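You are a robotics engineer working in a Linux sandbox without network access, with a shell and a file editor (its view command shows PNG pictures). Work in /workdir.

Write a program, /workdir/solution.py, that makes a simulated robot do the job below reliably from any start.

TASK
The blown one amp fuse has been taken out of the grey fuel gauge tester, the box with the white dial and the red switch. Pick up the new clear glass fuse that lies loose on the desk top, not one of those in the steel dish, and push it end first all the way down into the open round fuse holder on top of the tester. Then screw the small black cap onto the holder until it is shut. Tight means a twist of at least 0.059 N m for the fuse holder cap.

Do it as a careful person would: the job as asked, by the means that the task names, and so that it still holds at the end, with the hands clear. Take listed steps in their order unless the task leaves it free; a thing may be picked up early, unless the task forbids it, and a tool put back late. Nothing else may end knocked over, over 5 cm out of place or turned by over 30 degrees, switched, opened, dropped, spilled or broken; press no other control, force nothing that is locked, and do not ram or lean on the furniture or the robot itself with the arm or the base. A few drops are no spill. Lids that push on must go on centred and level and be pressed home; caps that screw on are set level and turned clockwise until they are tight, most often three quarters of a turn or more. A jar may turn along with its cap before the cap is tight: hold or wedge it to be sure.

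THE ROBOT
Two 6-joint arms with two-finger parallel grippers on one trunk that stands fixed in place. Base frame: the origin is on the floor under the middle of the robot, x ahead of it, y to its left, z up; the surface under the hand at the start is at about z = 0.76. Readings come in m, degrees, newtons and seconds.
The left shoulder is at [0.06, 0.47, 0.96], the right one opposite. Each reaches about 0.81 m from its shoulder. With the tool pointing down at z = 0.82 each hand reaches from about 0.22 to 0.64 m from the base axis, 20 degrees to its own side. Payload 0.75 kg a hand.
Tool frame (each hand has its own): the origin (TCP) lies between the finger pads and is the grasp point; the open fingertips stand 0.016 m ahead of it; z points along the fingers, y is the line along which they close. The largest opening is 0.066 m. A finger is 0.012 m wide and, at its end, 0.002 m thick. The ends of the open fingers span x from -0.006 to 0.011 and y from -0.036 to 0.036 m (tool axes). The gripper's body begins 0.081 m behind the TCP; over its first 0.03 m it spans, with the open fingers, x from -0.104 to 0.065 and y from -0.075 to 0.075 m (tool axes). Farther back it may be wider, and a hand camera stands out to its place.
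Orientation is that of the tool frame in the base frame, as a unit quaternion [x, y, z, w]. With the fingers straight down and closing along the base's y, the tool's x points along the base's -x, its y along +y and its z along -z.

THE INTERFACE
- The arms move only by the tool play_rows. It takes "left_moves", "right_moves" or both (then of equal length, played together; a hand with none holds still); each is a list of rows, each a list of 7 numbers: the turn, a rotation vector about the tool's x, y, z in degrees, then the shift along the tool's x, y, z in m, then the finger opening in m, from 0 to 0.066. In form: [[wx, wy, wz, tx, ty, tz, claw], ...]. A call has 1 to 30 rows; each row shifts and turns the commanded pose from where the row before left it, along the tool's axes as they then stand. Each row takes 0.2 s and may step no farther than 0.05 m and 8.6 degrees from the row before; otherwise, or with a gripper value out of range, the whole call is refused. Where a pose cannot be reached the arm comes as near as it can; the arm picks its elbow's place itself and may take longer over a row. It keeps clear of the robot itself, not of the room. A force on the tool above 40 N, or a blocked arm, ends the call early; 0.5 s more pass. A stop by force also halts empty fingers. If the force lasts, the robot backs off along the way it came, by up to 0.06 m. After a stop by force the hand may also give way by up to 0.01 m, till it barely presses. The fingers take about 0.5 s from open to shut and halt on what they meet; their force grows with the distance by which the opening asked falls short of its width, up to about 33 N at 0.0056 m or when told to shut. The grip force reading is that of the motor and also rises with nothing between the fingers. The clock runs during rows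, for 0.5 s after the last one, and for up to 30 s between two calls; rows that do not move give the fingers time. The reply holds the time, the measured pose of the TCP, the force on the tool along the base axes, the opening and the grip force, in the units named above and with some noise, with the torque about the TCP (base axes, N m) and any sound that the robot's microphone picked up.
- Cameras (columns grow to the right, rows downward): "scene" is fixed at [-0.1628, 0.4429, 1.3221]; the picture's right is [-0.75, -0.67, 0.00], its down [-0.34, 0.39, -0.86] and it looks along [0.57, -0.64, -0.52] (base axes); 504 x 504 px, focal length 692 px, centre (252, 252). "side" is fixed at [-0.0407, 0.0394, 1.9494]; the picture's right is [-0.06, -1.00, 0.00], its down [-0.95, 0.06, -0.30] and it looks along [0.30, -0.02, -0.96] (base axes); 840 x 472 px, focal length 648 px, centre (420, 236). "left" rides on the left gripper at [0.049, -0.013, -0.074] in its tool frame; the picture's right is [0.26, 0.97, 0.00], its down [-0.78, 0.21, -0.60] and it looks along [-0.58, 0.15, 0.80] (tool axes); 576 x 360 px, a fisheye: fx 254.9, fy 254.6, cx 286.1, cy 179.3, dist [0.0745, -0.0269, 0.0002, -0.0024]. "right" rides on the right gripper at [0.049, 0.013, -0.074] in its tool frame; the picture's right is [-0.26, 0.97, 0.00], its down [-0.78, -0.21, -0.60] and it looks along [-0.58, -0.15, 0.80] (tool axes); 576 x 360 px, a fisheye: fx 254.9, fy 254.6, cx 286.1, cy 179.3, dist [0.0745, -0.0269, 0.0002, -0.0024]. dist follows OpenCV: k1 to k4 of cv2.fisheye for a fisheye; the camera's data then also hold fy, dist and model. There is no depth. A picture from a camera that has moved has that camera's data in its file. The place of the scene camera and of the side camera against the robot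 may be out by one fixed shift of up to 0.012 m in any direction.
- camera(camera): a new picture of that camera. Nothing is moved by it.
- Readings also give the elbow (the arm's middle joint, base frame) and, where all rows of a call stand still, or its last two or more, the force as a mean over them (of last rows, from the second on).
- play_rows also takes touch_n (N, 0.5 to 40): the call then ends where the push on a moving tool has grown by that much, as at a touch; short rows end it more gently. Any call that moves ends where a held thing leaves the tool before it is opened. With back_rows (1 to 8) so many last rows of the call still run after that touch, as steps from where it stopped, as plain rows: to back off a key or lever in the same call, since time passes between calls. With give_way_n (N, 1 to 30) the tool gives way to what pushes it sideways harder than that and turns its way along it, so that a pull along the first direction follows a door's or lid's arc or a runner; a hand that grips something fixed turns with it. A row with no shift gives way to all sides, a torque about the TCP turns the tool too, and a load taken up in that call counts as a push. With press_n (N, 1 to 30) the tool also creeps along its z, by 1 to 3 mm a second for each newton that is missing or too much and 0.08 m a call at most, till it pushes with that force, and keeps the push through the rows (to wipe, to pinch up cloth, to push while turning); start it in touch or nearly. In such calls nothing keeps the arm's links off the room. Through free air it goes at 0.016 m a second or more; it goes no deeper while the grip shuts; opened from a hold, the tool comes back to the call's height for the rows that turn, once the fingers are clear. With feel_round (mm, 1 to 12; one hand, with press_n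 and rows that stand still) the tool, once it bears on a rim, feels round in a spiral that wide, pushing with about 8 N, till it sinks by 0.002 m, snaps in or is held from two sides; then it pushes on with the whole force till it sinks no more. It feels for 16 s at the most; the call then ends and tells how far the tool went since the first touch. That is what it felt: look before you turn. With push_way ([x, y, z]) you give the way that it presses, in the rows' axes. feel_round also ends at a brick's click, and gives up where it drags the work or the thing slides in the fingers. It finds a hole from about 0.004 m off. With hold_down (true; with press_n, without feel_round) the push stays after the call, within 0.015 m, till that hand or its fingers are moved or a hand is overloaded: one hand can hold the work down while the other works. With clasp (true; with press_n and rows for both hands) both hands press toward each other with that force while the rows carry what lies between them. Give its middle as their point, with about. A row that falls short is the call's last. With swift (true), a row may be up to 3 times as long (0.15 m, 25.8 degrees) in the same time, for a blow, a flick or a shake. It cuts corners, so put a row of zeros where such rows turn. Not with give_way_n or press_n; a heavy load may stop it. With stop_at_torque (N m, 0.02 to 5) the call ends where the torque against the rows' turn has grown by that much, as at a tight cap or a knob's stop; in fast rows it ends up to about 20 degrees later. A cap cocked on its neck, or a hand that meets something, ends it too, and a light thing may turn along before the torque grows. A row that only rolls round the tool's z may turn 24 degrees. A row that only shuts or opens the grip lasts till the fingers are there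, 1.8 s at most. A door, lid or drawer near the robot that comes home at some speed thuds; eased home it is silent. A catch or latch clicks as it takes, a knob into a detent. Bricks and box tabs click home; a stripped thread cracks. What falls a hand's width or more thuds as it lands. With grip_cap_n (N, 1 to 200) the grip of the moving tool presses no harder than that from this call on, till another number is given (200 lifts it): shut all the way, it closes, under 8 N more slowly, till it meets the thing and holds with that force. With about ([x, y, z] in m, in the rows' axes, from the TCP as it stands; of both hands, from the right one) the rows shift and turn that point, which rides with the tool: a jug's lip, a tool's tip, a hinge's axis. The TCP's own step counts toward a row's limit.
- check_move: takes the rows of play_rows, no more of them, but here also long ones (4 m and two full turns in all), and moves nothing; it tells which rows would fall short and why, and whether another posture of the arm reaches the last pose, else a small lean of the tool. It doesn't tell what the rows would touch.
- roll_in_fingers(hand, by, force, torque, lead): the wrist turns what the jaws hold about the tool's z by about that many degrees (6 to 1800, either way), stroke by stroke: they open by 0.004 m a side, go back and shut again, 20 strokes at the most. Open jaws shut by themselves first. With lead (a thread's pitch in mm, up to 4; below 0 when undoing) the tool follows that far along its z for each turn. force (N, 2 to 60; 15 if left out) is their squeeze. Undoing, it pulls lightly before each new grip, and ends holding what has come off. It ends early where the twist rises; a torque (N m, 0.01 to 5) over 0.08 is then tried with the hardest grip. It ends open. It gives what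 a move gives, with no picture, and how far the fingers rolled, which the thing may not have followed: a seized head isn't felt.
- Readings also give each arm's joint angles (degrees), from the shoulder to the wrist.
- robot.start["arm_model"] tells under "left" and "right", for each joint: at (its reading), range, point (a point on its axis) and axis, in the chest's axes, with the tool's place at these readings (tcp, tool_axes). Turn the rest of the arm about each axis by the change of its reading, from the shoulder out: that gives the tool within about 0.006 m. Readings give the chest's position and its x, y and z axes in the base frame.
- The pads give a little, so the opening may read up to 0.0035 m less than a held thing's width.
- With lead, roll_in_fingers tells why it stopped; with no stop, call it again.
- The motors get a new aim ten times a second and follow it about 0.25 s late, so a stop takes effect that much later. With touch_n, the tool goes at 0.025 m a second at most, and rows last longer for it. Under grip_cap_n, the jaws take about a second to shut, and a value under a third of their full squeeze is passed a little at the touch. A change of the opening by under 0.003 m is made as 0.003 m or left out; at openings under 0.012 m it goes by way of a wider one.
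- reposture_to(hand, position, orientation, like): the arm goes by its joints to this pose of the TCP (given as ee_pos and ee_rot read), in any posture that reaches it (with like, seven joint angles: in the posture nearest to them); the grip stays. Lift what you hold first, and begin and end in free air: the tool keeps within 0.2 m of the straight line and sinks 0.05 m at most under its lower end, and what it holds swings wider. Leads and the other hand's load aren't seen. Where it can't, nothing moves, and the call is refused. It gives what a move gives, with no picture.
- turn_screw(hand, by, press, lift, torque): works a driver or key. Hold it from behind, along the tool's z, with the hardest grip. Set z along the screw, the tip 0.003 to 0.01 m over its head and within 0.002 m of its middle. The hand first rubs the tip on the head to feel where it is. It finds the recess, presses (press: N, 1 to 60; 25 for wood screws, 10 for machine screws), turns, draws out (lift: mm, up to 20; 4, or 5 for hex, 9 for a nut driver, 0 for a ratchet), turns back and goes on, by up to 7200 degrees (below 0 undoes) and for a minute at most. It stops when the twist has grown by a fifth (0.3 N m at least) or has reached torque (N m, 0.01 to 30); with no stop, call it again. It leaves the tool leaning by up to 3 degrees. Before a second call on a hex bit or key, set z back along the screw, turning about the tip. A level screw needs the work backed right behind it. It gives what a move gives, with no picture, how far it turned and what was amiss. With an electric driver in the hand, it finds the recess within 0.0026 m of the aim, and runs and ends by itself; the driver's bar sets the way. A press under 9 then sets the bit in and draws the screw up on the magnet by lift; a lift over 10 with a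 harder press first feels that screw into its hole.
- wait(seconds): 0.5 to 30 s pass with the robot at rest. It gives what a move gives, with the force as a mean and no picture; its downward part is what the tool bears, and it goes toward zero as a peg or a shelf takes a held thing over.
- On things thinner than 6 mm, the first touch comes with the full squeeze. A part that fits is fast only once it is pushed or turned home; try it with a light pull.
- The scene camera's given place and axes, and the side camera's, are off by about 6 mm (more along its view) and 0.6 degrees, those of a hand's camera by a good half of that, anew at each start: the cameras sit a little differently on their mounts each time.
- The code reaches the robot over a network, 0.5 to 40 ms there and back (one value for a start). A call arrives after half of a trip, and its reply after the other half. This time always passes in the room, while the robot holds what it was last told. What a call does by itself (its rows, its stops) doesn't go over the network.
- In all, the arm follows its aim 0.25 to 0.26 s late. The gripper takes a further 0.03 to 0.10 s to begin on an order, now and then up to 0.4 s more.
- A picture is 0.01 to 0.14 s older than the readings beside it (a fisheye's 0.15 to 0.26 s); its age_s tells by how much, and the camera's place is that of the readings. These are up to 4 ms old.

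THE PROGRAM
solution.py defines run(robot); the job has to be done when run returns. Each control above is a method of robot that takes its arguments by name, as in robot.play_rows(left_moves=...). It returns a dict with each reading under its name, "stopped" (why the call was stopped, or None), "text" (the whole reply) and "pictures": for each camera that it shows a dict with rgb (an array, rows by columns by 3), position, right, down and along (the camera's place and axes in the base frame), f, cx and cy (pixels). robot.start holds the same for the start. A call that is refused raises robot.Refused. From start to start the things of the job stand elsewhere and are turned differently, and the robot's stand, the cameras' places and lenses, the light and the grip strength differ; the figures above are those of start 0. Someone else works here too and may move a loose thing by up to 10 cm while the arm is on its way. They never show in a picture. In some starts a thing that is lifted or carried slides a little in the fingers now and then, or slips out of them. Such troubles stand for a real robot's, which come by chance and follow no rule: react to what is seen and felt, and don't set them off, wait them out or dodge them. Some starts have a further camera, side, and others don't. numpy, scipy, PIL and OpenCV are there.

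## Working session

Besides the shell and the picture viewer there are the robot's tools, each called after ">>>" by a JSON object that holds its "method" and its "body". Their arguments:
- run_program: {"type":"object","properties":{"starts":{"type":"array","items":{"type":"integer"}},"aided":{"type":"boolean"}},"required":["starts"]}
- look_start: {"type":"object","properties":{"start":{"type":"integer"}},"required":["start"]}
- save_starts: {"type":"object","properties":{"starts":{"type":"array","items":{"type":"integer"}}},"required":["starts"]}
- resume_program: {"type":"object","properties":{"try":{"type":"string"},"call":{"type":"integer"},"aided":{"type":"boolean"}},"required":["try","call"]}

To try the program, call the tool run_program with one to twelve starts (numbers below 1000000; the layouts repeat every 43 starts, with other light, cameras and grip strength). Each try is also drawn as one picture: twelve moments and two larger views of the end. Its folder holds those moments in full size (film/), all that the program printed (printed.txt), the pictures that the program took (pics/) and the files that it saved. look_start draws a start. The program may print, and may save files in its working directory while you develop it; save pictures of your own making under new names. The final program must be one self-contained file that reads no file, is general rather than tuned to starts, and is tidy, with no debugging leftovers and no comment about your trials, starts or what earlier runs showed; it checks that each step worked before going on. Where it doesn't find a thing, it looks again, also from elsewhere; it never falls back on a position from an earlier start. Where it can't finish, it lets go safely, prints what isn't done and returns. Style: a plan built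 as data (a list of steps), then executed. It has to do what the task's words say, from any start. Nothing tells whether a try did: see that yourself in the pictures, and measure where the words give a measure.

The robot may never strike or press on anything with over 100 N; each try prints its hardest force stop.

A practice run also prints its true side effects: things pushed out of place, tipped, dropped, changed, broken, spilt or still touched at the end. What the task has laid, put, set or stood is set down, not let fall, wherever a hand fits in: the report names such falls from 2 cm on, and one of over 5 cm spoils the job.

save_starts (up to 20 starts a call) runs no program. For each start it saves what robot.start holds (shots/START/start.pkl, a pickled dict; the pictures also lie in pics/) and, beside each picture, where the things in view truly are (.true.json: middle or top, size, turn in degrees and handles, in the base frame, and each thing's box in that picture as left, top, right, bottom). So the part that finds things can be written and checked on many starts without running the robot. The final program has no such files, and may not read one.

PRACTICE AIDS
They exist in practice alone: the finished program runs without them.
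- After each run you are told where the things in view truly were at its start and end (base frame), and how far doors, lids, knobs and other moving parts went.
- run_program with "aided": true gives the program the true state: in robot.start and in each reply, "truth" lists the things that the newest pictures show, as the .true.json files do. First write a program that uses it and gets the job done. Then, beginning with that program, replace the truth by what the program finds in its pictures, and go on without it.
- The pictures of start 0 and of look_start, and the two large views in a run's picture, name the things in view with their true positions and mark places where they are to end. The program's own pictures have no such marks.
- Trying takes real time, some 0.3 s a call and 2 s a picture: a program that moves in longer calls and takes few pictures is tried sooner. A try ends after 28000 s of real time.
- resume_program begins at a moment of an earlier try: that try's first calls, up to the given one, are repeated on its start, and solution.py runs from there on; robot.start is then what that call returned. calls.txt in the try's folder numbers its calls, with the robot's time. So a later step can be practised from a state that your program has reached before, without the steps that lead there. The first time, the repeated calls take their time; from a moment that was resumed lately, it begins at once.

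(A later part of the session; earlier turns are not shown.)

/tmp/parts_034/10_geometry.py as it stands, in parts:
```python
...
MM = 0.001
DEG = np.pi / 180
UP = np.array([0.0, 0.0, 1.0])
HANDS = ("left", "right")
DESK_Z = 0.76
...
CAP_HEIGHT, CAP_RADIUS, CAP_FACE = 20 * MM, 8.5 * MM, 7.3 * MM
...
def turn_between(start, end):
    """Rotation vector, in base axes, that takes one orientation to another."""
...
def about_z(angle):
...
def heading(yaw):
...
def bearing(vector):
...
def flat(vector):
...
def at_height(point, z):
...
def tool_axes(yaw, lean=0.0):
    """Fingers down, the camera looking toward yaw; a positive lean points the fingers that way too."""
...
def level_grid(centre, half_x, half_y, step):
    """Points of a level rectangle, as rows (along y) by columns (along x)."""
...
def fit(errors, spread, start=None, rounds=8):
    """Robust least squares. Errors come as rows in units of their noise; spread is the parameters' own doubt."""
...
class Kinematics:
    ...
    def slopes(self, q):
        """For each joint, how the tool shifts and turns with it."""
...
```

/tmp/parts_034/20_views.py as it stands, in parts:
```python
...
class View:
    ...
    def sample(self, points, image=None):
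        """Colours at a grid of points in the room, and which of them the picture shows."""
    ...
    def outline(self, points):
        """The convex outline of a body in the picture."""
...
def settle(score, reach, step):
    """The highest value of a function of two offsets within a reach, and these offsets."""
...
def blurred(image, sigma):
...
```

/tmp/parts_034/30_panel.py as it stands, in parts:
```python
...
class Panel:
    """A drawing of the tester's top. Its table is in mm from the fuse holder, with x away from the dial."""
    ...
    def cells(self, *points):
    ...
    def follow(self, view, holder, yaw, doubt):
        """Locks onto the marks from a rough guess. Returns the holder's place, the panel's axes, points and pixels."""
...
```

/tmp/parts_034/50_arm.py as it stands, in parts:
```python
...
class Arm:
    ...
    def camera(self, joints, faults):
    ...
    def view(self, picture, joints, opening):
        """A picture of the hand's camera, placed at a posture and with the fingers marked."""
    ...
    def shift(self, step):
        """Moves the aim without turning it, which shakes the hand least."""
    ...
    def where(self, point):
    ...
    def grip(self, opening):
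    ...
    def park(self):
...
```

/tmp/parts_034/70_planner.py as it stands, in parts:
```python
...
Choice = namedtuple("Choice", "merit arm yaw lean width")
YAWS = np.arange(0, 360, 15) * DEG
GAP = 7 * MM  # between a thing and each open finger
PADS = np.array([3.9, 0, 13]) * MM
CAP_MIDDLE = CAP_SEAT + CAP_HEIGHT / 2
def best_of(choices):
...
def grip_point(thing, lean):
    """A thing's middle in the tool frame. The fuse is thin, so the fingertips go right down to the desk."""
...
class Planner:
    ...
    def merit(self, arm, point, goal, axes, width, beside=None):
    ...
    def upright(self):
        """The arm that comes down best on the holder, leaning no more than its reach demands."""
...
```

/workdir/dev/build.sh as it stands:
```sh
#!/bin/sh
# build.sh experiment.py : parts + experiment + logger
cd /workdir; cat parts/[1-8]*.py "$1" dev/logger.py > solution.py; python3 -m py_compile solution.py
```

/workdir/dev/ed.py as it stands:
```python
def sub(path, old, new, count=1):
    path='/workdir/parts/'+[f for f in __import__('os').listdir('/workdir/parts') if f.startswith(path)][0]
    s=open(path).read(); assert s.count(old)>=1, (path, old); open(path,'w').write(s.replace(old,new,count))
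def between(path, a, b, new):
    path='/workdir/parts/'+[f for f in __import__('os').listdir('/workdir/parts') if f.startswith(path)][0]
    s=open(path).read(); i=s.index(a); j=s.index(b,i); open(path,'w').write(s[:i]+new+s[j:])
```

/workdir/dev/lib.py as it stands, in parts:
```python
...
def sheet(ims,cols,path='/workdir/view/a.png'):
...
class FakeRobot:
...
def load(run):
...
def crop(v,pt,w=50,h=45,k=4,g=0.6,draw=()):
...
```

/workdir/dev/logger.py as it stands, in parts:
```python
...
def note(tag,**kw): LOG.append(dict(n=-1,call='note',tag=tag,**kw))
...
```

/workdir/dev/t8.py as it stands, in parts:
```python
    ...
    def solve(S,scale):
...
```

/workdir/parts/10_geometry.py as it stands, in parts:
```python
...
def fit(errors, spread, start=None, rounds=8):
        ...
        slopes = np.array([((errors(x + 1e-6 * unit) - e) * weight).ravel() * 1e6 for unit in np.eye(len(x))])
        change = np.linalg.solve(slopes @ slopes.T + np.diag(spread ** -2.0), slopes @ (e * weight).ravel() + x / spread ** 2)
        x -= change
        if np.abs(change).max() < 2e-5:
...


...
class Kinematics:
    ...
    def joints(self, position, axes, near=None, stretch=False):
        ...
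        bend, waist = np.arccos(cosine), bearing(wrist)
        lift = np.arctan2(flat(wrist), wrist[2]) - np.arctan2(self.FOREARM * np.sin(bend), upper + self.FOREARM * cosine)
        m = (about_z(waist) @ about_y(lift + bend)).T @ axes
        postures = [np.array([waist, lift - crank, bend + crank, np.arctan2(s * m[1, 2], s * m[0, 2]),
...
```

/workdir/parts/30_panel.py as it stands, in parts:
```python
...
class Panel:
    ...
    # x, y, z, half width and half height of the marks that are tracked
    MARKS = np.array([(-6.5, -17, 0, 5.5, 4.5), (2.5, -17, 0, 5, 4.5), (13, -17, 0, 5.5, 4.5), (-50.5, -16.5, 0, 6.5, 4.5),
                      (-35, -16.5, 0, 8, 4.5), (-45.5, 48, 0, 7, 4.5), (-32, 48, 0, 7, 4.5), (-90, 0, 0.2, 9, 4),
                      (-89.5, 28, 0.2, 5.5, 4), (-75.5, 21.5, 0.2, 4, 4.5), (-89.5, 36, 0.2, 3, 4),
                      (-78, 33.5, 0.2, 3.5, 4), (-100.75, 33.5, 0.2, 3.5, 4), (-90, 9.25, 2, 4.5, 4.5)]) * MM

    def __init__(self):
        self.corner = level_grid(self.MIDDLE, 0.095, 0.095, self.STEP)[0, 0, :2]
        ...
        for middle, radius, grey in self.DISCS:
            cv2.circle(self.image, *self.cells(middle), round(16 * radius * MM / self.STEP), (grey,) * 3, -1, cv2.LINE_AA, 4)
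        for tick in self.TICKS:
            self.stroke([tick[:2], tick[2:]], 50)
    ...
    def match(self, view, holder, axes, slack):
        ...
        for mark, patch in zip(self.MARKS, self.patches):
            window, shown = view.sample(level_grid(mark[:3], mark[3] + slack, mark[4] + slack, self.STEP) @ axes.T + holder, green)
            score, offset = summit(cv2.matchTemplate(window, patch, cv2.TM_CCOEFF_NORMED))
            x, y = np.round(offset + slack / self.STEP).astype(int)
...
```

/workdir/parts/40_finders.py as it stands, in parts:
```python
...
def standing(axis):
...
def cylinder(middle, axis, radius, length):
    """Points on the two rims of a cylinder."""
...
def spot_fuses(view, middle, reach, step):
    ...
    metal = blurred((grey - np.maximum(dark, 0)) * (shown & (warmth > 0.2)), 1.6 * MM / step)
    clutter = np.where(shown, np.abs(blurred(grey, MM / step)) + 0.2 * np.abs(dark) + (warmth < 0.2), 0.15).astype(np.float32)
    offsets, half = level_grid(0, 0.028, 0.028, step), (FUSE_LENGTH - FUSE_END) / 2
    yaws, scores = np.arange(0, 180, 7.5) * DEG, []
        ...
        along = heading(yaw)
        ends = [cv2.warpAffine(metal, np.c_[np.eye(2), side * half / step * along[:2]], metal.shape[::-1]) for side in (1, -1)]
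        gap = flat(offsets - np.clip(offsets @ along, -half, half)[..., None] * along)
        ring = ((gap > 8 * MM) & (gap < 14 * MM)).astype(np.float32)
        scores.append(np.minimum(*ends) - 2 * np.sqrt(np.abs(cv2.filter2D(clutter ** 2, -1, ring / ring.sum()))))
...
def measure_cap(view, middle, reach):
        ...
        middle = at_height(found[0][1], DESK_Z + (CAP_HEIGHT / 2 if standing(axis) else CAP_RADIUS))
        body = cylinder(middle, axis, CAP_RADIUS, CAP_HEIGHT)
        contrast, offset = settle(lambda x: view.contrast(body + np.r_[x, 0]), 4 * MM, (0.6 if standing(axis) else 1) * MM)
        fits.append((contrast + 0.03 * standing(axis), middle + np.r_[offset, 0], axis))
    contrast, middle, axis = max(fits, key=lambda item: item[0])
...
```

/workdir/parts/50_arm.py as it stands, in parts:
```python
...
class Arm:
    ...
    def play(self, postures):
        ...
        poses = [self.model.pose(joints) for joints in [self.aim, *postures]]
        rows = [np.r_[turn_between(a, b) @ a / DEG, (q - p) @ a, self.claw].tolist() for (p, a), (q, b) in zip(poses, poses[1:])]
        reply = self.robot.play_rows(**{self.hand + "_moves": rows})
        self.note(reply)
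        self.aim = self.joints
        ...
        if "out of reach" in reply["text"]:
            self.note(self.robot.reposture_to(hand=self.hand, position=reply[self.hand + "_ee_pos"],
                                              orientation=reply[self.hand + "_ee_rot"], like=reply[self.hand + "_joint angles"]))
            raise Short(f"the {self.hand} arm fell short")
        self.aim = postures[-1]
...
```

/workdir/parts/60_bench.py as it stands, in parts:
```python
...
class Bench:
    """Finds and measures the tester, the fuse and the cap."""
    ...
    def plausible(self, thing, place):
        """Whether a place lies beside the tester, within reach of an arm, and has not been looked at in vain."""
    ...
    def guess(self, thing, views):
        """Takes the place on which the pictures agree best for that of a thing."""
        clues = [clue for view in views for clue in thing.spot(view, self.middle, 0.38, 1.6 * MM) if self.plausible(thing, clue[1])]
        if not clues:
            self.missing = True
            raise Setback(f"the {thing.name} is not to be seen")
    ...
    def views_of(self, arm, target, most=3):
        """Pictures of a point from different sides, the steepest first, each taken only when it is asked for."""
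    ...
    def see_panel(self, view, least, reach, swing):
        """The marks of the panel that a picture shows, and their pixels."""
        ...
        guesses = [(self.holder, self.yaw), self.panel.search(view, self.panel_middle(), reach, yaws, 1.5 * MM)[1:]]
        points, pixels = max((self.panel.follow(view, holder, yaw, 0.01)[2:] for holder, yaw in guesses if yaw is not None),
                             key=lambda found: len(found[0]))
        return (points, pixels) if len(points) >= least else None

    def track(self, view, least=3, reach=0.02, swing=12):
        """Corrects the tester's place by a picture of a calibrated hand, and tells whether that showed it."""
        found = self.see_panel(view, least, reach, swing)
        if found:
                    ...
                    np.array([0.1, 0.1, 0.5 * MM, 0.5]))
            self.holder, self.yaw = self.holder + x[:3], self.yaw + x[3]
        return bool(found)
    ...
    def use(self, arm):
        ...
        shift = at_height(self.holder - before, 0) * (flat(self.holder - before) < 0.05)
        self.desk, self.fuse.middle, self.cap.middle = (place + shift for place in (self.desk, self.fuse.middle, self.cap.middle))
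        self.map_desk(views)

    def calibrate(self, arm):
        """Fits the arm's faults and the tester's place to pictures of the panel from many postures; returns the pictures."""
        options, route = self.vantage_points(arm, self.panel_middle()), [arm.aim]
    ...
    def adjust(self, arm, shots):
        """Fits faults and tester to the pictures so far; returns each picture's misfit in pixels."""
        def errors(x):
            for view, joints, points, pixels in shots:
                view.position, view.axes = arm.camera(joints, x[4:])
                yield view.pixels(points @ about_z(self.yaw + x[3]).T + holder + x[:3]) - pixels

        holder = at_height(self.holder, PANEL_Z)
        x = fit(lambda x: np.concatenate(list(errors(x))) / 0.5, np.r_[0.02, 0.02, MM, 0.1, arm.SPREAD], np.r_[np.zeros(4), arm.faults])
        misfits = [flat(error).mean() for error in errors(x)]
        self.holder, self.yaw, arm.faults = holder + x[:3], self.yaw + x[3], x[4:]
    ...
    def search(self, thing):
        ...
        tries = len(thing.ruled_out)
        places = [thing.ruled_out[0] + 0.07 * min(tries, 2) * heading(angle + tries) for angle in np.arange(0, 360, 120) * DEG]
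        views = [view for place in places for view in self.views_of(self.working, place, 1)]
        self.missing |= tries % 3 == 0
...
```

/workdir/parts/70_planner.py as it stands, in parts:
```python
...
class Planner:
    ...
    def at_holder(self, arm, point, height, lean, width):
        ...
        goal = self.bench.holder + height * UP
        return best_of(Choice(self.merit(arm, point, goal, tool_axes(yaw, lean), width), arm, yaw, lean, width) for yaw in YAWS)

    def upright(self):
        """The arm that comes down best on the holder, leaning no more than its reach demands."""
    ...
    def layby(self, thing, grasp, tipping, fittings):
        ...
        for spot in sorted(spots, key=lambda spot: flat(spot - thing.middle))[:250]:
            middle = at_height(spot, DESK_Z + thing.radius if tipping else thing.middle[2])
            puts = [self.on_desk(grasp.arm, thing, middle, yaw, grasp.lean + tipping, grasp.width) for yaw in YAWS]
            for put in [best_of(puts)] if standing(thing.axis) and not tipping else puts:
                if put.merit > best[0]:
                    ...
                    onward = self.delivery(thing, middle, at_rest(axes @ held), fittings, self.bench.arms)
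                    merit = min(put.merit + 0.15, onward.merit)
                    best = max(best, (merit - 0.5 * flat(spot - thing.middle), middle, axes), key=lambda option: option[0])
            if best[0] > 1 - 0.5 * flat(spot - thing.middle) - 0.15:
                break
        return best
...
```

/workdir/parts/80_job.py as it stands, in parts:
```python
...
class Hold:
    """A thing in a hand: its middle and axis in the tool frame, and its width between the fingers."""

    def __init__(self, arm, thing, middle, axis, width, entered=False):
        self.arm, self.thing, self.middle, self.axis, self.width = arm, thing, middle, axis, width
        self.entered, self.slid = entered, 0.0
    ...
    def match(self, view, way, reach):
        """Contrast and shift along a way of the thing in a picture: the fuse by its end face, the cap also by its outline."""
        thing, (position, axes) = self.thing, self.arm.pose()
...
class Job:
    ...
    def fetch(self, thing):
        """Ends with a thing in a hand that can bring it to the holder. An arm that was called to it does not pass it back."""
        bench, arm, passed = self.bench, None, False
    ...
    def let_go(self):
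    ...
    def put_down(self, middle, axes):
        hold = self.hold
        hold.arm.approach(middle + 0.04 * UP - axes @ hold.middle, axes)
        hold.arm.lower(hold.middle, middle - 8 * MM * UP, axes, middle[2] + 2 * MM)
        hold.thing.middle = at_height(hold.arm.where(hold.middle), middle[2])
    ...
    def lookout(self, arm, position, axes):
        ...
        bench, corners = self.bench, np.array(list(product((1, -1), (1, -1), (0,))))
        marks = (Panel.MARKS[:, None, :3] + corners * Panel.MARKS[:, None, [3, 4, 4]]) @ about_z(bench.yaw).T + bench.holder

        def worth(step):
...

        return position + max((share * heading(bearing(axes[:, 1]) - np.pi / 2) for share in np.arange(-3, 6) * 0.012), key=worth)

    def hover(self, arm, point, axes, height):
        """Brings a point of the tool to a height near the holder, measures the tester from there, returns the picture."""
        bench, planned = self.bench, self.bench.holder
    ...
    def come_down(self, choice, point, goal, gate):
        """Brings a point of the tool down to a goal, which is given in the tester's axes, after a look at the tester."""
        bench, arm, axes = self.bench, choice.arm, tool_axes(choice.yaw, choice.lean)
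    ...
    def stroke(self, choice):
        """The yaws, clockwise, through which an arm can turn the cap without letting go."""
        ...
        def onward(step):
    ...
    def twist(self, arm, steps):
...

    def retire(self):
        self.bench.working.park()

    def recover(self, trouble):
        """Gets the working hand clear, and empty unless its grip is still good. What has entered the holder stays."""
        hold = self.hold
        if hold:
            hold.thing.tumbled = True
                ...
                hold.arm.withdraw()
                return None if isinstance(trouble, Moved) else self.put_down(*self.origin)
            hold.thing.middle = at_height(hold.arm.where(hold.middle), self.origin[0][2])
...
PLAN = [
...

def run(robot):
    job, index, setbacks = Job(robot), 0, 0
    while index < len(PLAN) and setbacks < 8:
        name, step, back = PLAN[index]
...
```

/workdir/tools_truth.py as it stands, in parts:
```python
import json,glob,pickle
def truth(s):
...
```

```bash
cd /workdir && python3 - <<'E'
exec(open('dev/ed.py').read())
sub('10','''        change = np.linalg.solve(slopes @ slopes.T + np.diag(spread ** -2.0), slopes @ (e * weight).ravel() + x / spread ** 2)
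''','''        gradient = slopes @ (e * weight).ravel() + x / spread ** 2
        change = np.linalg.solve(slopes @ slopes.T + np.diag(spread ** -2.0), gradient)
''')
sub('10','''        lift = np.arctan2(flat(wrist), wrist[2]) - np.arctan2(self.FOREARM * np.sin(bend), upper + self.FOREARM * cosine)
''','''        lift = np.arctan2(flat(wrist), wrist[2]) - np.arctan2(np.sin(bend), upper / self.FOREARM + cosine)
''')
between('30','    MARKS = np.array(','\n    def __init__','''    MARKS = np.array([(-6.5, -17, 0, 5.5, 4.5), (2.5, -17, 0, 5, 4.5), (13, -17, 0, 5.5, 4.5),
                      (-50.5, -16.5, 0, 6.5, 4.5), (-35, -16.5, 0, 8, 4.5), (-45.5, 48, 0, 7, 4.5),
                      (-32, 48, 0, 7, 4.5), (-90, 0, 0.2, 9, 4), (-89.5, 28, 0.2, 5.5, 4), (-75.5, 21.5, 0.2, 4, 4.5),
                      (-89.5, 36, 0.2, 3, 4), (-78, 33.5, 0.2, 3.5, 4), (-100.75, 33.5, 0.2, 3.5, 4),
                      (-90, 9.25, 2, 4.5, 4.5)]) * MM
''')
sub('30','''            cv2.circle(self.image, *self.cells(middle), round(16 * radius * MM / self.STEP), (grey,) * 3, -1, cv2.LINE_AA, 4)
''','''            size = round(16 * radius * MM / self.STEP)
            cv2.circle(self.image, *self.cells(middle), size, (grey,) * 3, -1, cv2.LINE_AA, 4)
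''')
sub('30','''            window, shown = view.sample(level_grid(mark[:3], mark[3] + slack, mark[4] + slack, self.STEP) @ axes.T + holder, green)
''','''            grid = level_grid(mark[:3], mark[3] + slack, mark[4] + slack, self.STEP)
            window, shown = view.sample(grid @ axes.T + holder, green)
''')
sub('40','''    clutter = np.where(shown, np.abs(blurred(grey, MM / step)) + 0.2 * np.abs(dark) + (warmth < 0.2), 0.15).astype(np.float32)
''','''    oddness = np.abs(blurred(grey, MM / step)) + 0.2 * np.abs(dark) + (warmth < 0.2)
    clutter = np.where(shown, oddness, 0.15).astype(np.float32)
''')
sub('40','''        ends = [cv2.warpAffine(metal, np.c_[np.eye(2), side * half / step * along[:2]], metal.shape[::-1]) for side in (1, -1)]
''','''        ends = [cv2.warpAffine(metal, np.c_[np.eye(2), side * half / step * along[:2]], metal.shape[::-1])
                for side in (1, -1)]
''')
sub('40','''        body = cylinder(middle, axis, CAP_RADIUS, CAP_HEIGHT)
        contrast, offset = settle(lambda x: view.contrast(body + np.r_[x, 0]), 4 * MM, (0.6 if standing(axis) else 1) * MM)
''','''        body, step = cylinder(middle, axis, CAP_RADIUS, CAP_HEIGHT), 0.6 * MM if standing(axis) else MM
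        contrast, offset = settle(lambda x: view.contrast(body + np.r_[x, 0]), 4 * MM, step)
''')
sub('50','''        rows = [np.r_[turn_between(a, b) @ a / DEG, (q - p) @ a, self.claw].tolist() for (p, a), (q, b) in zip(poses, poses[1:])]
''','''        rows = [np.r_[turn_between(a, b) @ a / DEG, (q - p) @ a, self.claw].tolist()
                for (p, a), (q, b) in zip(poses, poses[1:])]
''')
between('50','            self.note(self.robot.reposture_to(','            raise Short','''            position, orientation, like = (reply[self.hand + key] for key in ("_ee_pos", "_ee_rot", "_joint angles"))
            self.note(self.robot.reposture_to(hand=self.hand, position=position, orientation=orientation, like=like))
''')
sub('60','''        clues = [clue for view in views for clue in thing.spot(view, self.middle, 0.38, 1.6 * MM) if self.plausible(thing, clue[1])]
''','''        clues = [clue for view in views for clue in thing.spot(view, self.middle, 0.38, 1.6 * MM)
                 if self.plausible(thing, clue[1])]
''')
between('60','        points, pixels = max((self.panel.follow','        return (points, pixels) if','''        matches = [self.panel.follow(view, holder, yaw, 0.01)[2:] for holder, yaw in guesses if yaw is not None]
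        points, pixels = max(matches, key=lambda found: len(found[0]))
''')
between('60','        found = self.see_panel(view, least, reach, swing)','            self.holder, self.yaw = self.holder + x[:3]','''        def errors(x):
            return (view.pixels(found[0] @ about_z(self.yaw + x[3]).T + self.holder + x[:3]) - found[1]) / 0.3

        found = self.see_panel(view, least, reach, swing)
        if found:
            x = fit(errors, np.array([0.1, 0.1, 0.5 * MM, 0.5]))
''')
sub('60','''        self.desk, self.fuse.middle, self.cap.middle = (place + shift for place in (self.desk, self.fuse.middle, self.cap.middle))
''','''        self.desk = self.desk + shift
        for thing in (self.fuse, self.cap):
            thing.middle = thing.middle + shift
''')
sub('60','''"""Fits the arm's faults and the tester's place to pictures of the panel from many postures; returns the pictures."""''','''"""Fits the arm's faults and the tester's place to pictures of the panel from many postures; returns these."""''')
sub('60','''        x = fit(lambda x: np.concatenate(list(errors(x))) / 0.5, np.r_[0.02, 0.02, MM, 0.1, arm.SPREAD], np.r_[np.zeros(4), arm.faults])
''','''        spread, start = np.r_[0.02, 0.02, MM, 0.1, arm.SPREAD], np.r_[np.zeros(4), arm.faults]
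        x = fit(lambda x: np.concatenate(list(errors(x))) / 0.5, spread, start)
''')
sub('60','''        places = [thing.ruled_out[0] + 0.07 * min(tries, 2) * heading(angle + tries) for angle in np.arange(0, 360, 120) * DEG]
''','''        places = [thing.ruled_out[0] + 0.07 * min(tries, 2) * heading(angle * DEG + tries) for angle in (0, 120, 240)]
''')
sub('70','''        return best_of(Choice(self.merit(arm, point, goal, tool_axes(yaw, lean), width), arm, yaw, lean, width) for yaw in YAWS)
''','''        return best_of(Choice(self.merit(arm, point, goal, tool_axes(yaw, lean), width), arm, yaw, lean, width)
                       for yaw in YAWS)
''')
sub('70','''                    merit = min(put.merit + 0.15, onward.merit)
                    best = max(best, (merit - 0.5 * flat(spot - thing.middle), middle, axes), key=lambda option: option[0])
            if best[0] > 1 - 0.5 * flat(spot - thing.middle) - 0.15:
''','''                    merit = min(put.merit + 0.15, onward.merit) - detour
                    best = max(best, (merit, middle, axes), key=lambda option: option[0])
            if best[0] > 0.85 - detour:
''')
sub('70','''            middle = at_height(spot, DESK_Z + thing.radius if tipping else thing.middle[2])
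''','''            middle = at_height(spot, DESK_Z + thing.radius if tipping else thing.middle[2])
            detour = 0.5 * flat(spot - thing.middle)
''')
sub('80','''"""Contrast and shift along a way of the thing in a picture: the fuse by its end face, the cap also by its outline."""''','''"""The thing's contrast in a picture and its shift along a way, by its end face, and the cap's outline too."""''')
sub('80','''"""Ends with a thing in a hand that can bring it to the holder. An arm that was called to it does not pass it back."""''','''"""Ends with a thing in a hand that can bring it to the holder. An arm that is passed the task keeps it."""''')
sub('80','''        marks = (Panel.MARKS[:, None, :3] + corners * Panel.MARKS[:, None, [3, 4, 4]]) @ about_z(bench.yaw).T + bench.holder
''','''        marks = Panel.MARKS[:, None, :3] + corners * Panel.MARKS[:, None, [3, 4, 4]]
        marks, ahead = marks @ about_z(bench.yaw).T + bench.holder, heading(bearing(axes[:, 1]) - np.pi / 2)
''')
sub('80','''max((share * heading(bearing(axes[:, 1]) - np.pi / 2) for share in np.arange(-3, 6) * 0.012), key=worth)''','''max((share * ahead for share in np.arange(-3, 6) * 0.012), key=worth)''')
sub('80','''"""Brings a point of the tool to a height near the holder, measures the tester from there, returns the picture."""''','''"""Brings a point of the tool to a height near the holder, measures the tester, and returns the picture."""''')
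sub('80','''"""Brings a point of the tool down to a goal, which is given in the tester's axes, after a look at the tester."""''','''"""Brings a point of the tool down to a goal in the tester's axes, after a look at the tester."""''')
between('80','    def retire(self):','        hold = self.hold\n        if hold:\n            hold.thing.tumbled','''    def retire(self):
        for arm in self.bench.arms:
            arm.park()

    def recover(self, keep):
        """Gets the working hand clear, and empty unless it is to keep a good grip. What is on the holder stays."""
''')
sub('80','return None if isinstance(trouble, Moved) else self.put_down(*self.origin)','return None if keep else self.put_down(*self.origin)')
s=open('parts/80_job.py').read(); s=s[:s.index('\n\ndef run(robot):')]+'''MOST_SETBACKS = 8


def run(robot):
    def trouble_with(name, step, *arguments):
        try:
            step(job, *arguments)
        except (Setback, robot.Refused) as trouble:
            print(f"trouble, trying to {name}: {trouble}")
            return trouble
        return None

    job, index, setbacks = Job(robot), 0, 0
    while index < len(PLAN) and setbacks < MOST_SETBACKS:
        name, step, back = PLAN[index]
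        trouble = trouble_with(name, step)
        if trouble is None:
            index += 1
        else:
            index, setbacks = back if isinstance(trouble, Undone) else index, setbacks + 1
            trouble_with("get clear", Job.recover, isinstance(trouble, Moved) and setbacks < MOST_SETBACKS)
    if index < len(PLAN):
        trouble_with("draw the hands back", Job.retire)
        print("not done:", "; ".join(name for name, *_ in PLAN[index:]))
'''; open('parts/80_job.py','w').write(s)
E
awk 'length>120{print FILENAME":"FNR":"$0}' parts/*.py; dev/build.sh /dev/null; tail -42 parts/80_job.py | head -22; python3 dev/y5.py 0 22 27; python3 dev/evset.py fuse
```

```text
                hold.arm.withdraw()
                return None if keep else self.put_down(*self.origin)
            hold.thing.middle = at_height(hold.arm.where(hold.middle), self.origin[0][2])
        if self.bench.working:
            self.let_go()


# what is to be done, by which method, and the step to go back to where it finds the earlier work undone
PLAN = [
    ("find the tester, the fuse and the cap", Job.survey, 0),
    ("put the fuse into the holder", Job.insert_fuse, 1),
    ("push the fuse all the way down", Job.push_fuse, 1),
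    ("see how the fuse stands", Job.sight_fuse, 1),
    ("put the cap over the fuse", Job.seat_cap, 3),
    ("set the cap on the holder", Job.lower_cap, 3),
    ("screw the cap tight", Job.tighten_cap, 3),
    ("draw the hands back", Job.retire, 3),
]
MOST_SETBACKS = 8


def run(robot):
 0 | r m1.00 y 270 l  0 ->(0.34,-0.11) l m0.57 y 330 6s | r m0.88 y  60 l 15 0s | up l m1.00 l0
22 | r m0.61 y  90 l 15 ->(0.34,-0.03) l m0.83 y -15 1s | r m0.64 y  60 l 30 3s | up l m0.74 l0
27 | r m1.00 y 270 l  0 ->(0.28,-0.07) l m0.87 y 255 1s | r m0.88 y  60 l 15 ->(0.36,-0.01) l m0.88 y 300 1s | up l m1.00 l0
hit 177 miss 33 false 0 neg 93
```

```bash
cd /workdir && cat > dev/blind.py <<'E'


# ---- dev only: the fixed cameras show nothing, and the first twist stops early
_overview=Bench.overview
def _overview2(s):
    s.views=[]; vs=_overview(s)
    for v in vs:
        if v.fisheye is None: v.rgb[:]=np.random.default_rng(0).normal(60,1,v.rgb.shape)
    return vs
Bench.overview=_overview2
_twist=Job.twist
def _twist2(s,arm,steps):
    if not s.twists: _twist(s,arm,14); print('FAKE STOP'); return 0.2
    return _twist(s,arm,steps)
Job.twist=_twist2
E
dev/build.sh dev/blind.py
```

```text
(no output)
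```

>>> {"method": "run_program", "body": {"starts": [107,88,112], "aided": true}}

```text
start 107: the program ran to its end; ended at 605 s after 553 calls; force stops 0; side effects: none; picture: runs/036_start107/film.png
truly, at the start (base frame, m): one amp fuse middle [0.42, -0.01, 0.763], turned -90.0 degrees; tester fuse holder top [0.437, 0.122, 0.794], turned 16.0 degrees; fuel gauge tester middle [0.379, 0.135, 0.795], turned 16.0 degrees; tester battery middle [0.324, 0.163, 0.796], turned 16.0 degrees; fuel gauge needle middle [0.336, 0.111, 0.812], turned to -0.0 degrees (shut 0.0, open 100.0); tester switch middle [0.398, 0.111, 0.814], turned to -10.0 degrees (shut -10.0, open 10.0); fuse holder cap middle [0.49, -0.03, 0.77], turned -90.0 degrees; test probe middle [0.564, 0.312, 0.768], turned 108.0 degrees; test probe middle [0.59, 0.303, 0.768], turned 104.0 degrees; red lead plug middle [0.678, 0.32, 0.797], turned -70.0 degrees
truly, at the end (base frame, m): one amp fuse middle [0.439, 0.12, 0.81], turned 142.0 degrees; tester fuse holder top [0.439, 0.12, 0.794], turned 16.0 degrees; fuel gauge tester middle [0.381, 0.133, 0.795], turned 16.0 degrees; tester battery middle [0.327, 0.162, 0.796], turned 16.0 degrees; fuel gauge needle middle [0.338, 0.109, 0.812], turned to 0.0 degrees (shut 0.0, open 100.0); tester switch middle [0.4, 0.109, 0.814], turned to -10.0 degrees (shut -10.0, open 10.0); fuse holder cap middle [0.439, 0.12, 0.821], turned 65.0 degrees; test probe middle [0.564, 0.312, 0.768], turned 108.0 degrees
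truly, parts that move: fuel gauge needle turns from 0 (shut) to 100 (open) degrees: -0 at the start, -0 to -0 on the way, 0 at the end; tester switch turns from -10 (shut) to 10 (open) degrees: -10 at the start, -10 to -10 on the way, -10 at the end; monitor power key slides from 0 (shut) to 1 (open) mm: -0 at the start, -0 to -0 on the way, -0 at the end; soldering iron power key slides from 0 (shut) to 1 (open) mm: -0 at the start, -0 to -0 on the way, -0 at the end; multimeter dial turns from 0 (shut) to 135 (open) degrees: 0 at the start, 0 to 0 on the way, 0 at the end
trouble, trying to find the tester, the fuse and the cap: the tester is not to be seen
pick fuse r m0.70 y91 l15; put 0.36,-0.02; pick fuse l m0.92 y345 l45; try slid 0.0; press 15.9; pick cap r m0.61 y30 l30; put 0.38,0.00; pick cap l m0.91 y300 l15; try slid -0.0; press 2.0; FAKE STOP
the cap is tight: after 200 degrees the twist has risen by 0.18 N m

start 88: the program ran to its end; ended at 441 s after 399 calls; force stops 0; side effects: none; picture: runs/036_start88/film.png
truly, at the start (base frame, m): one amp fuse middle [0.37, -0.11, 0.763], turned -90.0 degrees; tester fuse holder top [0.321, 0.052, 0.794], turned 180.0 degrees; fuel gauge tester middle [0.373, 0.024, 0.795], turned 180.0 degrees; tester switch middle [0.362, 0.052, 0.814], turned to -10.0 degrees (shut -10.0, open 10.0); fuel gauge needle middle [0.421, 0.034, 0.812], turned to -0.0 degrees (shut 0.0, open 100.0); tester battery middle [0.418, -0.019, 0.796], turned 180.0 degrees; test probe middle [0.514, 0.212, 0.768], turned 108.0 degrees; fuse holder cap middle [0.44, -0.13, 0.77], turned -90.0 degrees; test probe middle [0.539, 0.203, 0.768], turned 104.0 degrees; keyboard tray middle [0.439, 0.07,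 0.648], slid to 0.0 (shut 0.0, open 0.28); black lead plug middle [0.61, 0.252, 0.797], turned -70.0 degrees; red lead plug middle [0.628, 0.22, 0.797], turned -70.0 degrees; multimeter dial middle [0.663, 0.255, 0.801], turned to 0.0 degrees (shut 0.0, open 135.0); smoked five amp fuse middle [0.61, -0.138, 0.767], turned -90.0 degrees; fuse dish middle [0.61, -0.115, 0.77], turned -90.0 degrees; fifteen amp fuse middle [0.614, -0.126, 0.767], turned -95.0 degrees
truly, at the end (base frame, m): one amp fuse middle [0.323, 0.052, 0.81], turned -142.0 degrees; tester fuse holder top [0.323, 0.052, 0.794], turned 180.0 degrees; fuel gauge tester middle [0.375, 0.024, 0.795], turned 180.0 degrees; fuse holder cap middle [0.323, 0.052, 0.821], turned 130.0 degrees; tester switch middle [0.364, 0.052, 0.814], turned to -10.0 degrees (shut -10.0, open 10.0); test probe middle [0.514, 0.212, 0.768], turned 108.0 degrees; test probe middle [0.539, 0.203, 0.768], turned 104.0 degrees
truly, parts that move: tester switch turns from -10 (shut) to 10 (open) degrees: -10 at the start, -10 to -10 on the way, -10 at the end; fuel gauge needle turns from 0 (shut) to 100 (open) degrees: -0 at the start, -0 to -0 on the way, -0 at the end; keyboard tray slides from 0 (shut) to 280 (open) mm: 0 at the start, 0 to 0 on the way, 0 at the end; multimeter dial turns from 0 (shut) to 135 (open) degrees: 0 at the start, 0 to 0 on the way, 0 at the end; soldering iron power key slides from 0 (shut) to 1 (open) mm: -0 at the start, -0 to -0 on the way, -0 at the end; monitor power key slides from 0 (shut) to 1 (open) mm: -0 at the start, -0 to -0 on the way, -0 at the end
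trouble, trying to find the tester, the fuse and the cap: the tester is not to be seen
pick fuse r m0.92 y-0 l45; try; press 15.9; pick cap r m0.94 y30 l15; try slid -0.0; press 1.1; FAKE STOP
the cap is tight: after 205 degrees the twist has risen by 0.16 N m

start 112: the program ran to its end; ended at 411 s after 417 calls; force stops 0; side effects: none; picture: runs/036_start112/film.png
truly, at the start (base frame, m): one amp fuse middle [0.339, 0.255, 0.763], turned -45.0 degrees; tester fuse holder top [0.33, 0.314, 0.794], turned 45.0 degrees; fuel gauge tester middle [0.273, 0.298, 0.795], turned 45.0 degrees; tester switch middle [0.301, 0.286, 0.814], turned to -10.0 degrees (shut -10.0, open 10.0); fuel gauge needle middle [0.247, 0.256, 0.812], turned to -0.0 degrees (shut 0.0, open 100.0); tester battery middle [0.211, 0.297, 0.796], turned 45.0 degrees; fuse holder cap middle [0.403, 0.29, 0.77], turned -45.0 degrees; five amp fuse middle [0.512, 0.422, 0.767], turned -40.0 degrees; fuse dish middle [0.513, 0.421, 0.77], turned -45.0 degrees; fifteen amp fuse middle [0.523, 0.416, 0.767], turned -50.0 degrees; smoked five amp fuse middle [0.529, 0.405, 0.767], turned -45.0 degrees; smoked one amp fuse middle [0.534, 0.435, 0.767], turned 45.0 degrees; monitor power key middle [0.585, 0.532, 0.842], slid to -0.0 (shut 0.0, open 0.001); test probe middle [0.238, 0.596, 0.768], turned 149.0 degrees; test probe middle [0.213, 0.584, 0.768], turned 153.0 degrees; red lead plug middle [0.289, 0.671, 0.797], turned -25.0 degrees
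truly, at the end (base frame, m): one amp fuse middle [0.331, 0.315, 0.81], turned -97.0 degrees; tester fuse holder top [0.331, 0.315, 0.794], turned 45.0 degrees; fuel gauge tester middle [0.274, 0.299, 0.795], turned 45.0 degrees; fuse holder cap middle [0.331, 0.315, 0.821], turned 150.0 degrees; tester switch middle [0.302, 0.286, 0.814], turned to -10.0 degrees (shut -10.0, open 10.0); fuel gauge needle middle [0.248, 0.257, 0.812], turned to 0.0 degrees (shut 0.0, open 100.0); tester battery middle [0.212, 0.297, 0.796], turned 45.0 degrees; test probe middle [0.213, 0.584, 0.768], turned 153.0 degrees; test probe middle [0.238, 0.596, 0.768], turned 149.0 degrees; red lead plug middle [0.289, 0.671, 0.797], turned -25.0 degrees; black lead plug middle [0.253, 0.68, 0.797], turned -25.0 degrees; five amp fuse middle [0.512, 0.422, 0.767], turned -40.0 degrees; fuse dish middle [0.513, 0.421, 0.77], turned -45.0 degrees; fifteen amp fuse middle [0.523, 0.416, 0.767], turned -50.0 degrees; smoked five amp fuse middle [0.529, 0.405, 0.767], turned -45.0 degrees; smoked one amp fuse middle [0.534, 0.435, 0.767], turned 45.0 degrees
truly, parts that move: tester switch turns from -10 (shut) to 10 (open) degrees: -10 at the start, -10 to -10 on the way, -10 at the end; fuel gauge needle turns from 0 (shut) to 100 (open) degrees: -0 at the start, -0 to -0 on the way, 0 at the end; monitor power key slides from 0 (shut) to 1 (open) mm: -0 at the start, -0 to -0 on the way, -0 at the end; monitor screen turns from -4 (shut) to 14 (open) degrees: 0 at the start, 0 to 0 on the way, 0 at the end; multimeter dial turns from 0 (shut) to 135 (open) degrees: 0 at the start, 0 to 0 on the way, 0 at the end; keyboard tray slides from 0 (shut) to 280 (open) mm: 0 at the start, 0 to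 0 on the way, 0 at the end; soldering iron power key slides from 0 (shut) to 1 (open) mm: -0 at the start, -0 to -0 on the way, -0 at the end
trouble, trying to find the tester, the fuse and the cap: the tester is not to be seen
pick fuse l m0.92 y313 l0; put 0.34,0.24; pick fuse l m0.93 y61 l45; try slid 0.0; press 15.6; pick cap l m0.90 y90 l15; try; press 1.5; FAKE STOP
the cap is tight: after 215 degrees the twist has risen by 0.21 N m
```

```bash
cd /workdir && cat > dev/undo.py <<'E'


# ---- dev only: after the job, try to tighten further, then undo and read the twist
def _rel(job,tag):
    b=job.bench; T={}
    for v in b.views_of(b.working,b.holder,1):
        T={t['name']:t for t in b.robot.camera(camera=b.working.hand)['truth']}
    c,h=T['fuse holder cap'],T['tester fuse holder']; print(tag,'cap-tester yaw',round((c['yaw']-h['yaw'])%360),'tester',h['yaw'],'z',c['centre'][2])
def _probe(job):
    global TWIST_STEP
    _rel(job,'\nafter job')
    for tag,sign,n in(('further',1,9),('undo',-1,22)):
        ch=job.planner.upright(); arm=ch.arm; yaws=job.stroke(ch); arm.claw=ch.width+2*GAP
        job.come_down(ch._replace(yaw=yaws[len(yaws)//2]),PADS,CAP_MIDDLE*UP,CAP_MIDDLE); arm.grip(0.0); arm.shift(-5*MM*UP)
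        TWIST_STEP=sign*(3 if sign>0 else 2.5)*DEG; out=[]
        for _ in range(n):
            job.twists=[]; job.twist(arm,1); out.append(round(float(job.twists[0]),2))
        TWIST_STEP=5*DEG; print(tag,out); job.let_go(); _rel(job,tag)
PLAN.insert(7,('probe',_probe,7))
E
dev/build.sh dev/undo.py
```

```text
(no output)
```

>>> {"method": "run_program", "body": {"starts": [89,97], "aided": true}}

```text
start 89: the program ran to its end; ended at 434 s after 434 calls; force stops 0; side effects: none; picture: runs/037_start89/film.png
truly, at the start (base frame, m): one amp fuse middle [0.42, -0.11, 0.763], turned -90.0 degrees; tester fuse holder top [0.35, 0.076, 0.794], turned -163.0 degrees; fuel gauge tester middle [0.408, 0.064, 0.795], turned -163.0 degrees; tester switch middle [0.389, 0.088, 0.814], turned to -10.0 degrees (shut -10.0, open 10.0); fuel gauge needle middle [0.451, 0.088, 0.812], turned to -0.0 degrees (shut 0.0, open 100.0); tester battery middle [0.463, 0.036, 0.796], turned -163.0 degrees; fuse holder cap middle [0.49, -0.13, 0.77], turned -90.0 degrees; test probe middle [0.564, 0.212, 0.768], turned 108.0 degrees; test probe middle [0.589, 0.203, 0.768], turned 104.0 degrees; black lead plug middle [0.66, 0.252, 0.797], turned -70.0 degrees; red lead plug middle [0.678, 0.22, 0.797], turned -70.0 degrees; fuse dish middle [0.66, -0.115, 0.77], turned -90.0 degrees; smoked one amp fuse middle [0.685, -0.12, 0.767], turned 0.0 degrees; multimeter dial middle [0.713, 0.255, 0.801], turned to 0.0 degrees (shut 0.0, open 135.0)
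truly, at the end (base frame, m): one amp fuse middle [0.352, 0.076, 0.81], turned -145.0 degrees; tester fuse holder top [0.352, 0.076, 0.794], turned -165.0 degrees; fuel gauge tester middle [0.409, 0.062, 0.795], turned -165.0 degrees; fuse holder cap middle [0.352, 0.076, 0.821], turned 134.0 degrees; tester switch middle [0.391, 0.087, 0.814], turned to -10.0 degrees (shut -10.0, open 10.0); fuel gauge needle middle [0.453, 0.086, 0.812], turned to -0.0 degrees (shut 0.0, open 100.0)
truly, parts that move: tester switch turns from -10 (shut) to 10 (open) degrees: -10 at the start, -10 to -10 on the way, -10 at the end; fuel gauge needle turns from 0 (shut) to 100 (open) degrees: -0 at the start, -0 to -0 on the way, -0 at the end; multimeter dial turns from 0 (shut) to 135 (open) degrees: 0 at the start, 0 to 0 on the way, 0 at the end; monitor power key slides from 0 (shut) to 1 (open) mm: -0 at the start, -0 to -0 on the way, -0 at the end
pick fuse r m0.89 y-0 l45; try slid 0.0; press 15.9; pick cap r m0.78 y90 l30; try; press 2.2; the cap is tight: after 180 degrees the twist has risen by 0.17 N m

after job cap-tester yaw 253 tester -164.0 z 0.821
further [0.06, 0.02, 0.02, 0.11, 0.12, 0.26, 0.33, 0.4, 0.29]
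further cap-tester yaw 253 tester -165.0 z 0.821
undo [-0.17, -0.08, -0.2, -0.1, -0.11, -0.19, -0.12, -0.08, -0.16, -0.03, -0.03, -0.02, -0.01, -0.02, -0.06, -0.03, -0.02, -0.01, -0.03, -0.01, -0.01, -0.0]
undo cap-tester yaw 299 tester -165.0 z 0.821

start 97: the program ran to its end; ended at 591 s after 576 calls; force stops 0; side effects: none; picture: runs/037_start97/film.png
truly, at the start (base frame, m): one amp fuse middle [0.37, -0.11, 0.763], turned -90.0 degrees; tester fuse holder top [0.342, 0.052, 0.794], turned 92.0 degrees; fuel gauge tester middle [0.315, 0.0, 0.795], turned 92.0 degrees; fuse holder cap middle [0.44, -0.13, 0.77], turned -90.0 degrees; fuel gauge needle middle [0.327, -0.048, 0.812], turned to -0.0 degrees (shut 0.0, open 100.0); tester switch middle [0.343, 0.012, 0.814], turned to -10.0 degrees (shut -10.0, open 10.0); tester battery middle [0.273, -0.047, 0.796], turned 92.0 degrees; smoked five amp fuse middle [0.61, -0.138, 0.767], turned -90.0 degrees; fifteen amp fuse middle [0.614, -0.126, 0.767], turned -95.0 degrees; five amp fuse middle [0.61, -0.114, 0.767], turned -85.0 degrees; fuse dish middle [0.61, -0.115, 0.77], turned -90.0 degrees; smoked one amp fuse middle [0.635, -0.12, 0.767], turned 0.0 degrees; soldering iron middle [0.721, -0.28, 0.8], turned 0.0 degrees; test probe middle [0.514, 0.212, 0.768], turned 108.0 degrees; solder dispenser middle [0.72, -0.361, 0.768], turned -10.0 degrees; large hose clamp middle [0.675, -0.455, 0.769], turned -70.0 degrees
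truly, at the end (base frame, m): one amp fuse middle [0.344, 0.054, 0.81], turned -14.0 degrees; tester fuse holder top [0.344, 0.054, 0.794], turned 91.0 degrees; fuel gauge tester middle [0.316, 0.001, 0.795], turned 91.0 degrees; fuse holder cap middle [0.344, 0.054, 0.821], turned 116.0 degrees; test probe middle [0.514, 0.212, 0.768], turned 108.0 degrees; test probe middle [0.539, 0.203, 0.768], turned 104.0 degrees
truly, parts that move: fuel gauge needle turns from 0 (shut) to 100 (open) degrees: -0 at the start, -0 to -0 on the way, 0 at the end; tester switch turns from -10 (shut) to 10 (open) degrees: -10 at the start, -10 to -10 on the way, -10 at the end; keyboard tray slides from 0 (shut) to 280 (open) mm: 0 at the start, 0 to 0 on the way, 0 at the end; monitor power key slides from 0 (shut) to 1 (open) mm: -0 at the start, -0 to -0 on the way, -0 at the end; soldering iron power key slides from 0 (shut) to 1 (open) mm: -0 at the start, -0 to -0 on the way, -0 at the end
pick fuse r m1.05 y90 l0; put 0.36,-0.13; pick fuse r m0.95 y119 l45; trouble, trying to put the fuse into the holder: the fuse has slipped
put 0.36,-0.13; pick fuse r m0.95 y118 l45; try; press 16.5; pick cap r m0.94 y60 l15; try slid -0.0; press 0.9; the cap is tight: after 200 degrees the twist has risen by 0.21 N m

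after job cap-tester yaw 344 tester 91.0 z 0.821
further [0.16, 0.19, 0.22, 0.11, 0.12, 0.18, 0.1, 0.03, 0.02]
further cap-tester yaw 344 tester 91.0 z 0.821
undo [-0.06, 0.01, -0.06, -0.02, -0.11, -0.18, -0.16, -0.18, -0.13, -0.11, -0.14, -0.13, -0.11, -0.09, -0.07, -0.08, -0.02, -0.0, -0.06, -0.01, -0.04, -0.03]
undo cap-tester yaw 25 tester 91.0 z 0.821
```

```bash
cd /workdir && python3 - <<'E'
exec(open('dev/lib.py').read())
D,V,A=load('037_start97')
ims=[]
for v in V:
    if v.cam in HANDS and ('hover' in v.who or 'pick' in v.who) and 'insert_fuse' in v.who and v.opening<0.01:
        p,ax=v.tool; t=v.truth.get('one amp fuse',{})
        print(v.n,v.who[1],round(v.opening*1000,1),t.get('centre'),t.get('tilt'))
        ims.append(crop(v,p+ax@np.array([0,0,0.022]),45,40,3))
sheet(ims,4)
E
```

```text
138 pick 4.7 [0.367, -0.133, 0.763] 90
146 hover 4.7 [0.356, 0.002, 0.871] 179
212 pick 5.1 [0.368, -0.137, 0.763] 90
220 hover 4.7 [0.357, -0.003, 0.869] 179
```

View /workdir/view/a.png

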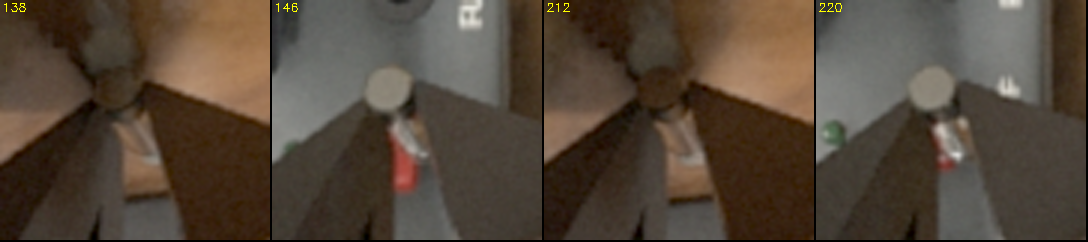

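```bash
cd /workdir && python3 - <<'E'
exec(open('dev/lib.py').read())
for run in ['037_start97','034_start108']:
    D,V,A=load(run); b=Bench(FakeRobot(D['start']))
    for v in V:
        if v.cam in HANDS and ('hover' in v.who or 'pick' in v.who) and 'insert_fuse' in v.who and v.opening<0.01:
            a=A[v.cam]; a.joints,a.faults=v.joints,v.faults
            h=Hold(a,b.fuse,grip_point(b.fuse,45*DEG)*[1,0,1],np.array([-1,0,1])/2**.5,6.4*MM)
            c,s=h.match(v,np.cross([0,1,0],h.axis),4.5*MM); c2,s2=h.match(v,h.axis,9*MM)
            print(run,v.n,v.who[1],round(c,2),(s/MM).round(1),'| axial',round(c2,2),(s2/MM).round(1),(h.middle/MM).round(1))
E
```

```text
037_start97 138 pick 0.65 [-3.5  1.  -3.5] | axial 0.56 [ 1.9  0.2 -1.9] [-0.8  0.  20.8]
037_start97 146 hover 0.9 [0.7 0.  0.7] | axial 0.89 [ 1.8  0.2 -1.8] [-0.8  0.  20.8]
037_start97 212 pick 0.69 [ 0.7 -0.1  0.7] | axial 0.7 [ 1.9  0.1 -1.9] [-0.8  0.  20.8]
037_start97 220 hover 0.9 [ 0.7 -0.1  0.7] | axial 0.87 [ 1.9  0.2 -1.9] [-0.8  0.  20.8]
034_start108 149 pick 0.63 [0.6 0.5 0.6] | axial 0.63 [ 1.7  0.9 -1.7] [-0.8  0.  20.8]
034_start108 157 hover 0.95 [1.8 0.  1.8] | axial 0.95 [ 4.1  0.9 -4.1] [-0.8  0.  20.8]
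034_start108 186 hover 0.94 [1.9 0.  1.9] | axial 0.93 [ 4.4  1.  -4.4] [-0.8  0.  20.8]
034_start108 217 hover 0.8 [2.2 0.  2.2] | axial 0.84 [ 4.7  1.  -4.7] [-0.8  0.  20.8]
034_start108 248 hover 0.75 [2.7 0.  2.7] | axial 0.74 [ 5.7  1.5 -5.7] [-0.8  0.  20.8]
034_start108 314 pick 0.59 [0.9 0.4 0.9] | axial 0.62 [ 2.   0.9 -2. ] [-0.8  0.  20.8]
034_start108 322 hover 0.58 [1.5 0.2 1.5] | axial 0.63 [ 3.6  0.9 -3.6] [-0.8  0.  20.8]
034_start108 348 hover 0.67 [1.2 0.  1.2] | axial 0.68 [ 2.8  0.8 -2.8] [-0.8  0.  20.8]
034_start108 376 hover 0.69 [1.2 0.2 1.2] | axial 0.72 [ 3.   0.9 -3. ] [-0.8  0.  20.8]
```

```bash
cd /workdir && cat > /tmp/p.py <<'E'
exec(open('dev/lib.py').read())
R=[]
for run in sorted(glob.glob('runs/0*')):
    if run[5:8] not in('025','026','034','035','036','037'): continue
    D,V,A=load(run[5:]); b=Bench(FakeRobot(D['start'])); prev=None
    for v in V:
        if v.cam in HANDS and ('hover' in v.who or 'pick' in v.who) and 0.003<v.opening<0.008:
            a=A[v.cam]; a.joints,a.faults=v.joints,v.faults
            h=Hold(a,b.fuse,grip_point(b.fuse,45*DEG)*[1,0,1],np.array([-1,0,1])/2**.5,6.4*MM); w=np.cross([0,1,0],h.axis)
            m=[h.match(v,w,r*MM) for r in (4.5,3.2)]; m=[(c,s@w/MM) for c,s in m]
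            if 'pick' in v.who: prev=m
            elif prev: R.append((run[5:],prev[0][0],prev[0][1],prev[1][0],prev[1][1],m[0][0],m[0][1])); prev=None
t=np.array([r[1:] for r in R]); print(len(t),'hover shift range',t[:,5].min(),t[:,5].max())
for r in R:
    if abs(r[2]-r[6])>0.7 or abs(r[4]-r[6])>0.7 or r[3]<0.55: print(r[0],np.round(r[1:],2))
E
python3 /tmp/p.py
```

```text
41 hover shift range 0.12499999999999997 2.6249999999999996
034_start108 [0.63 0.87 0.63 0.87 0.95 2.5 ]
034_start108 [0.59 1.25 0.59 1.25 0.58 2.12]
035_start114 [0.7  1.37 0.7  1.37 0.98 2.62]
037_start97 [ 0.65 -5.    0.54  0.87  0.9   1.  ]
```

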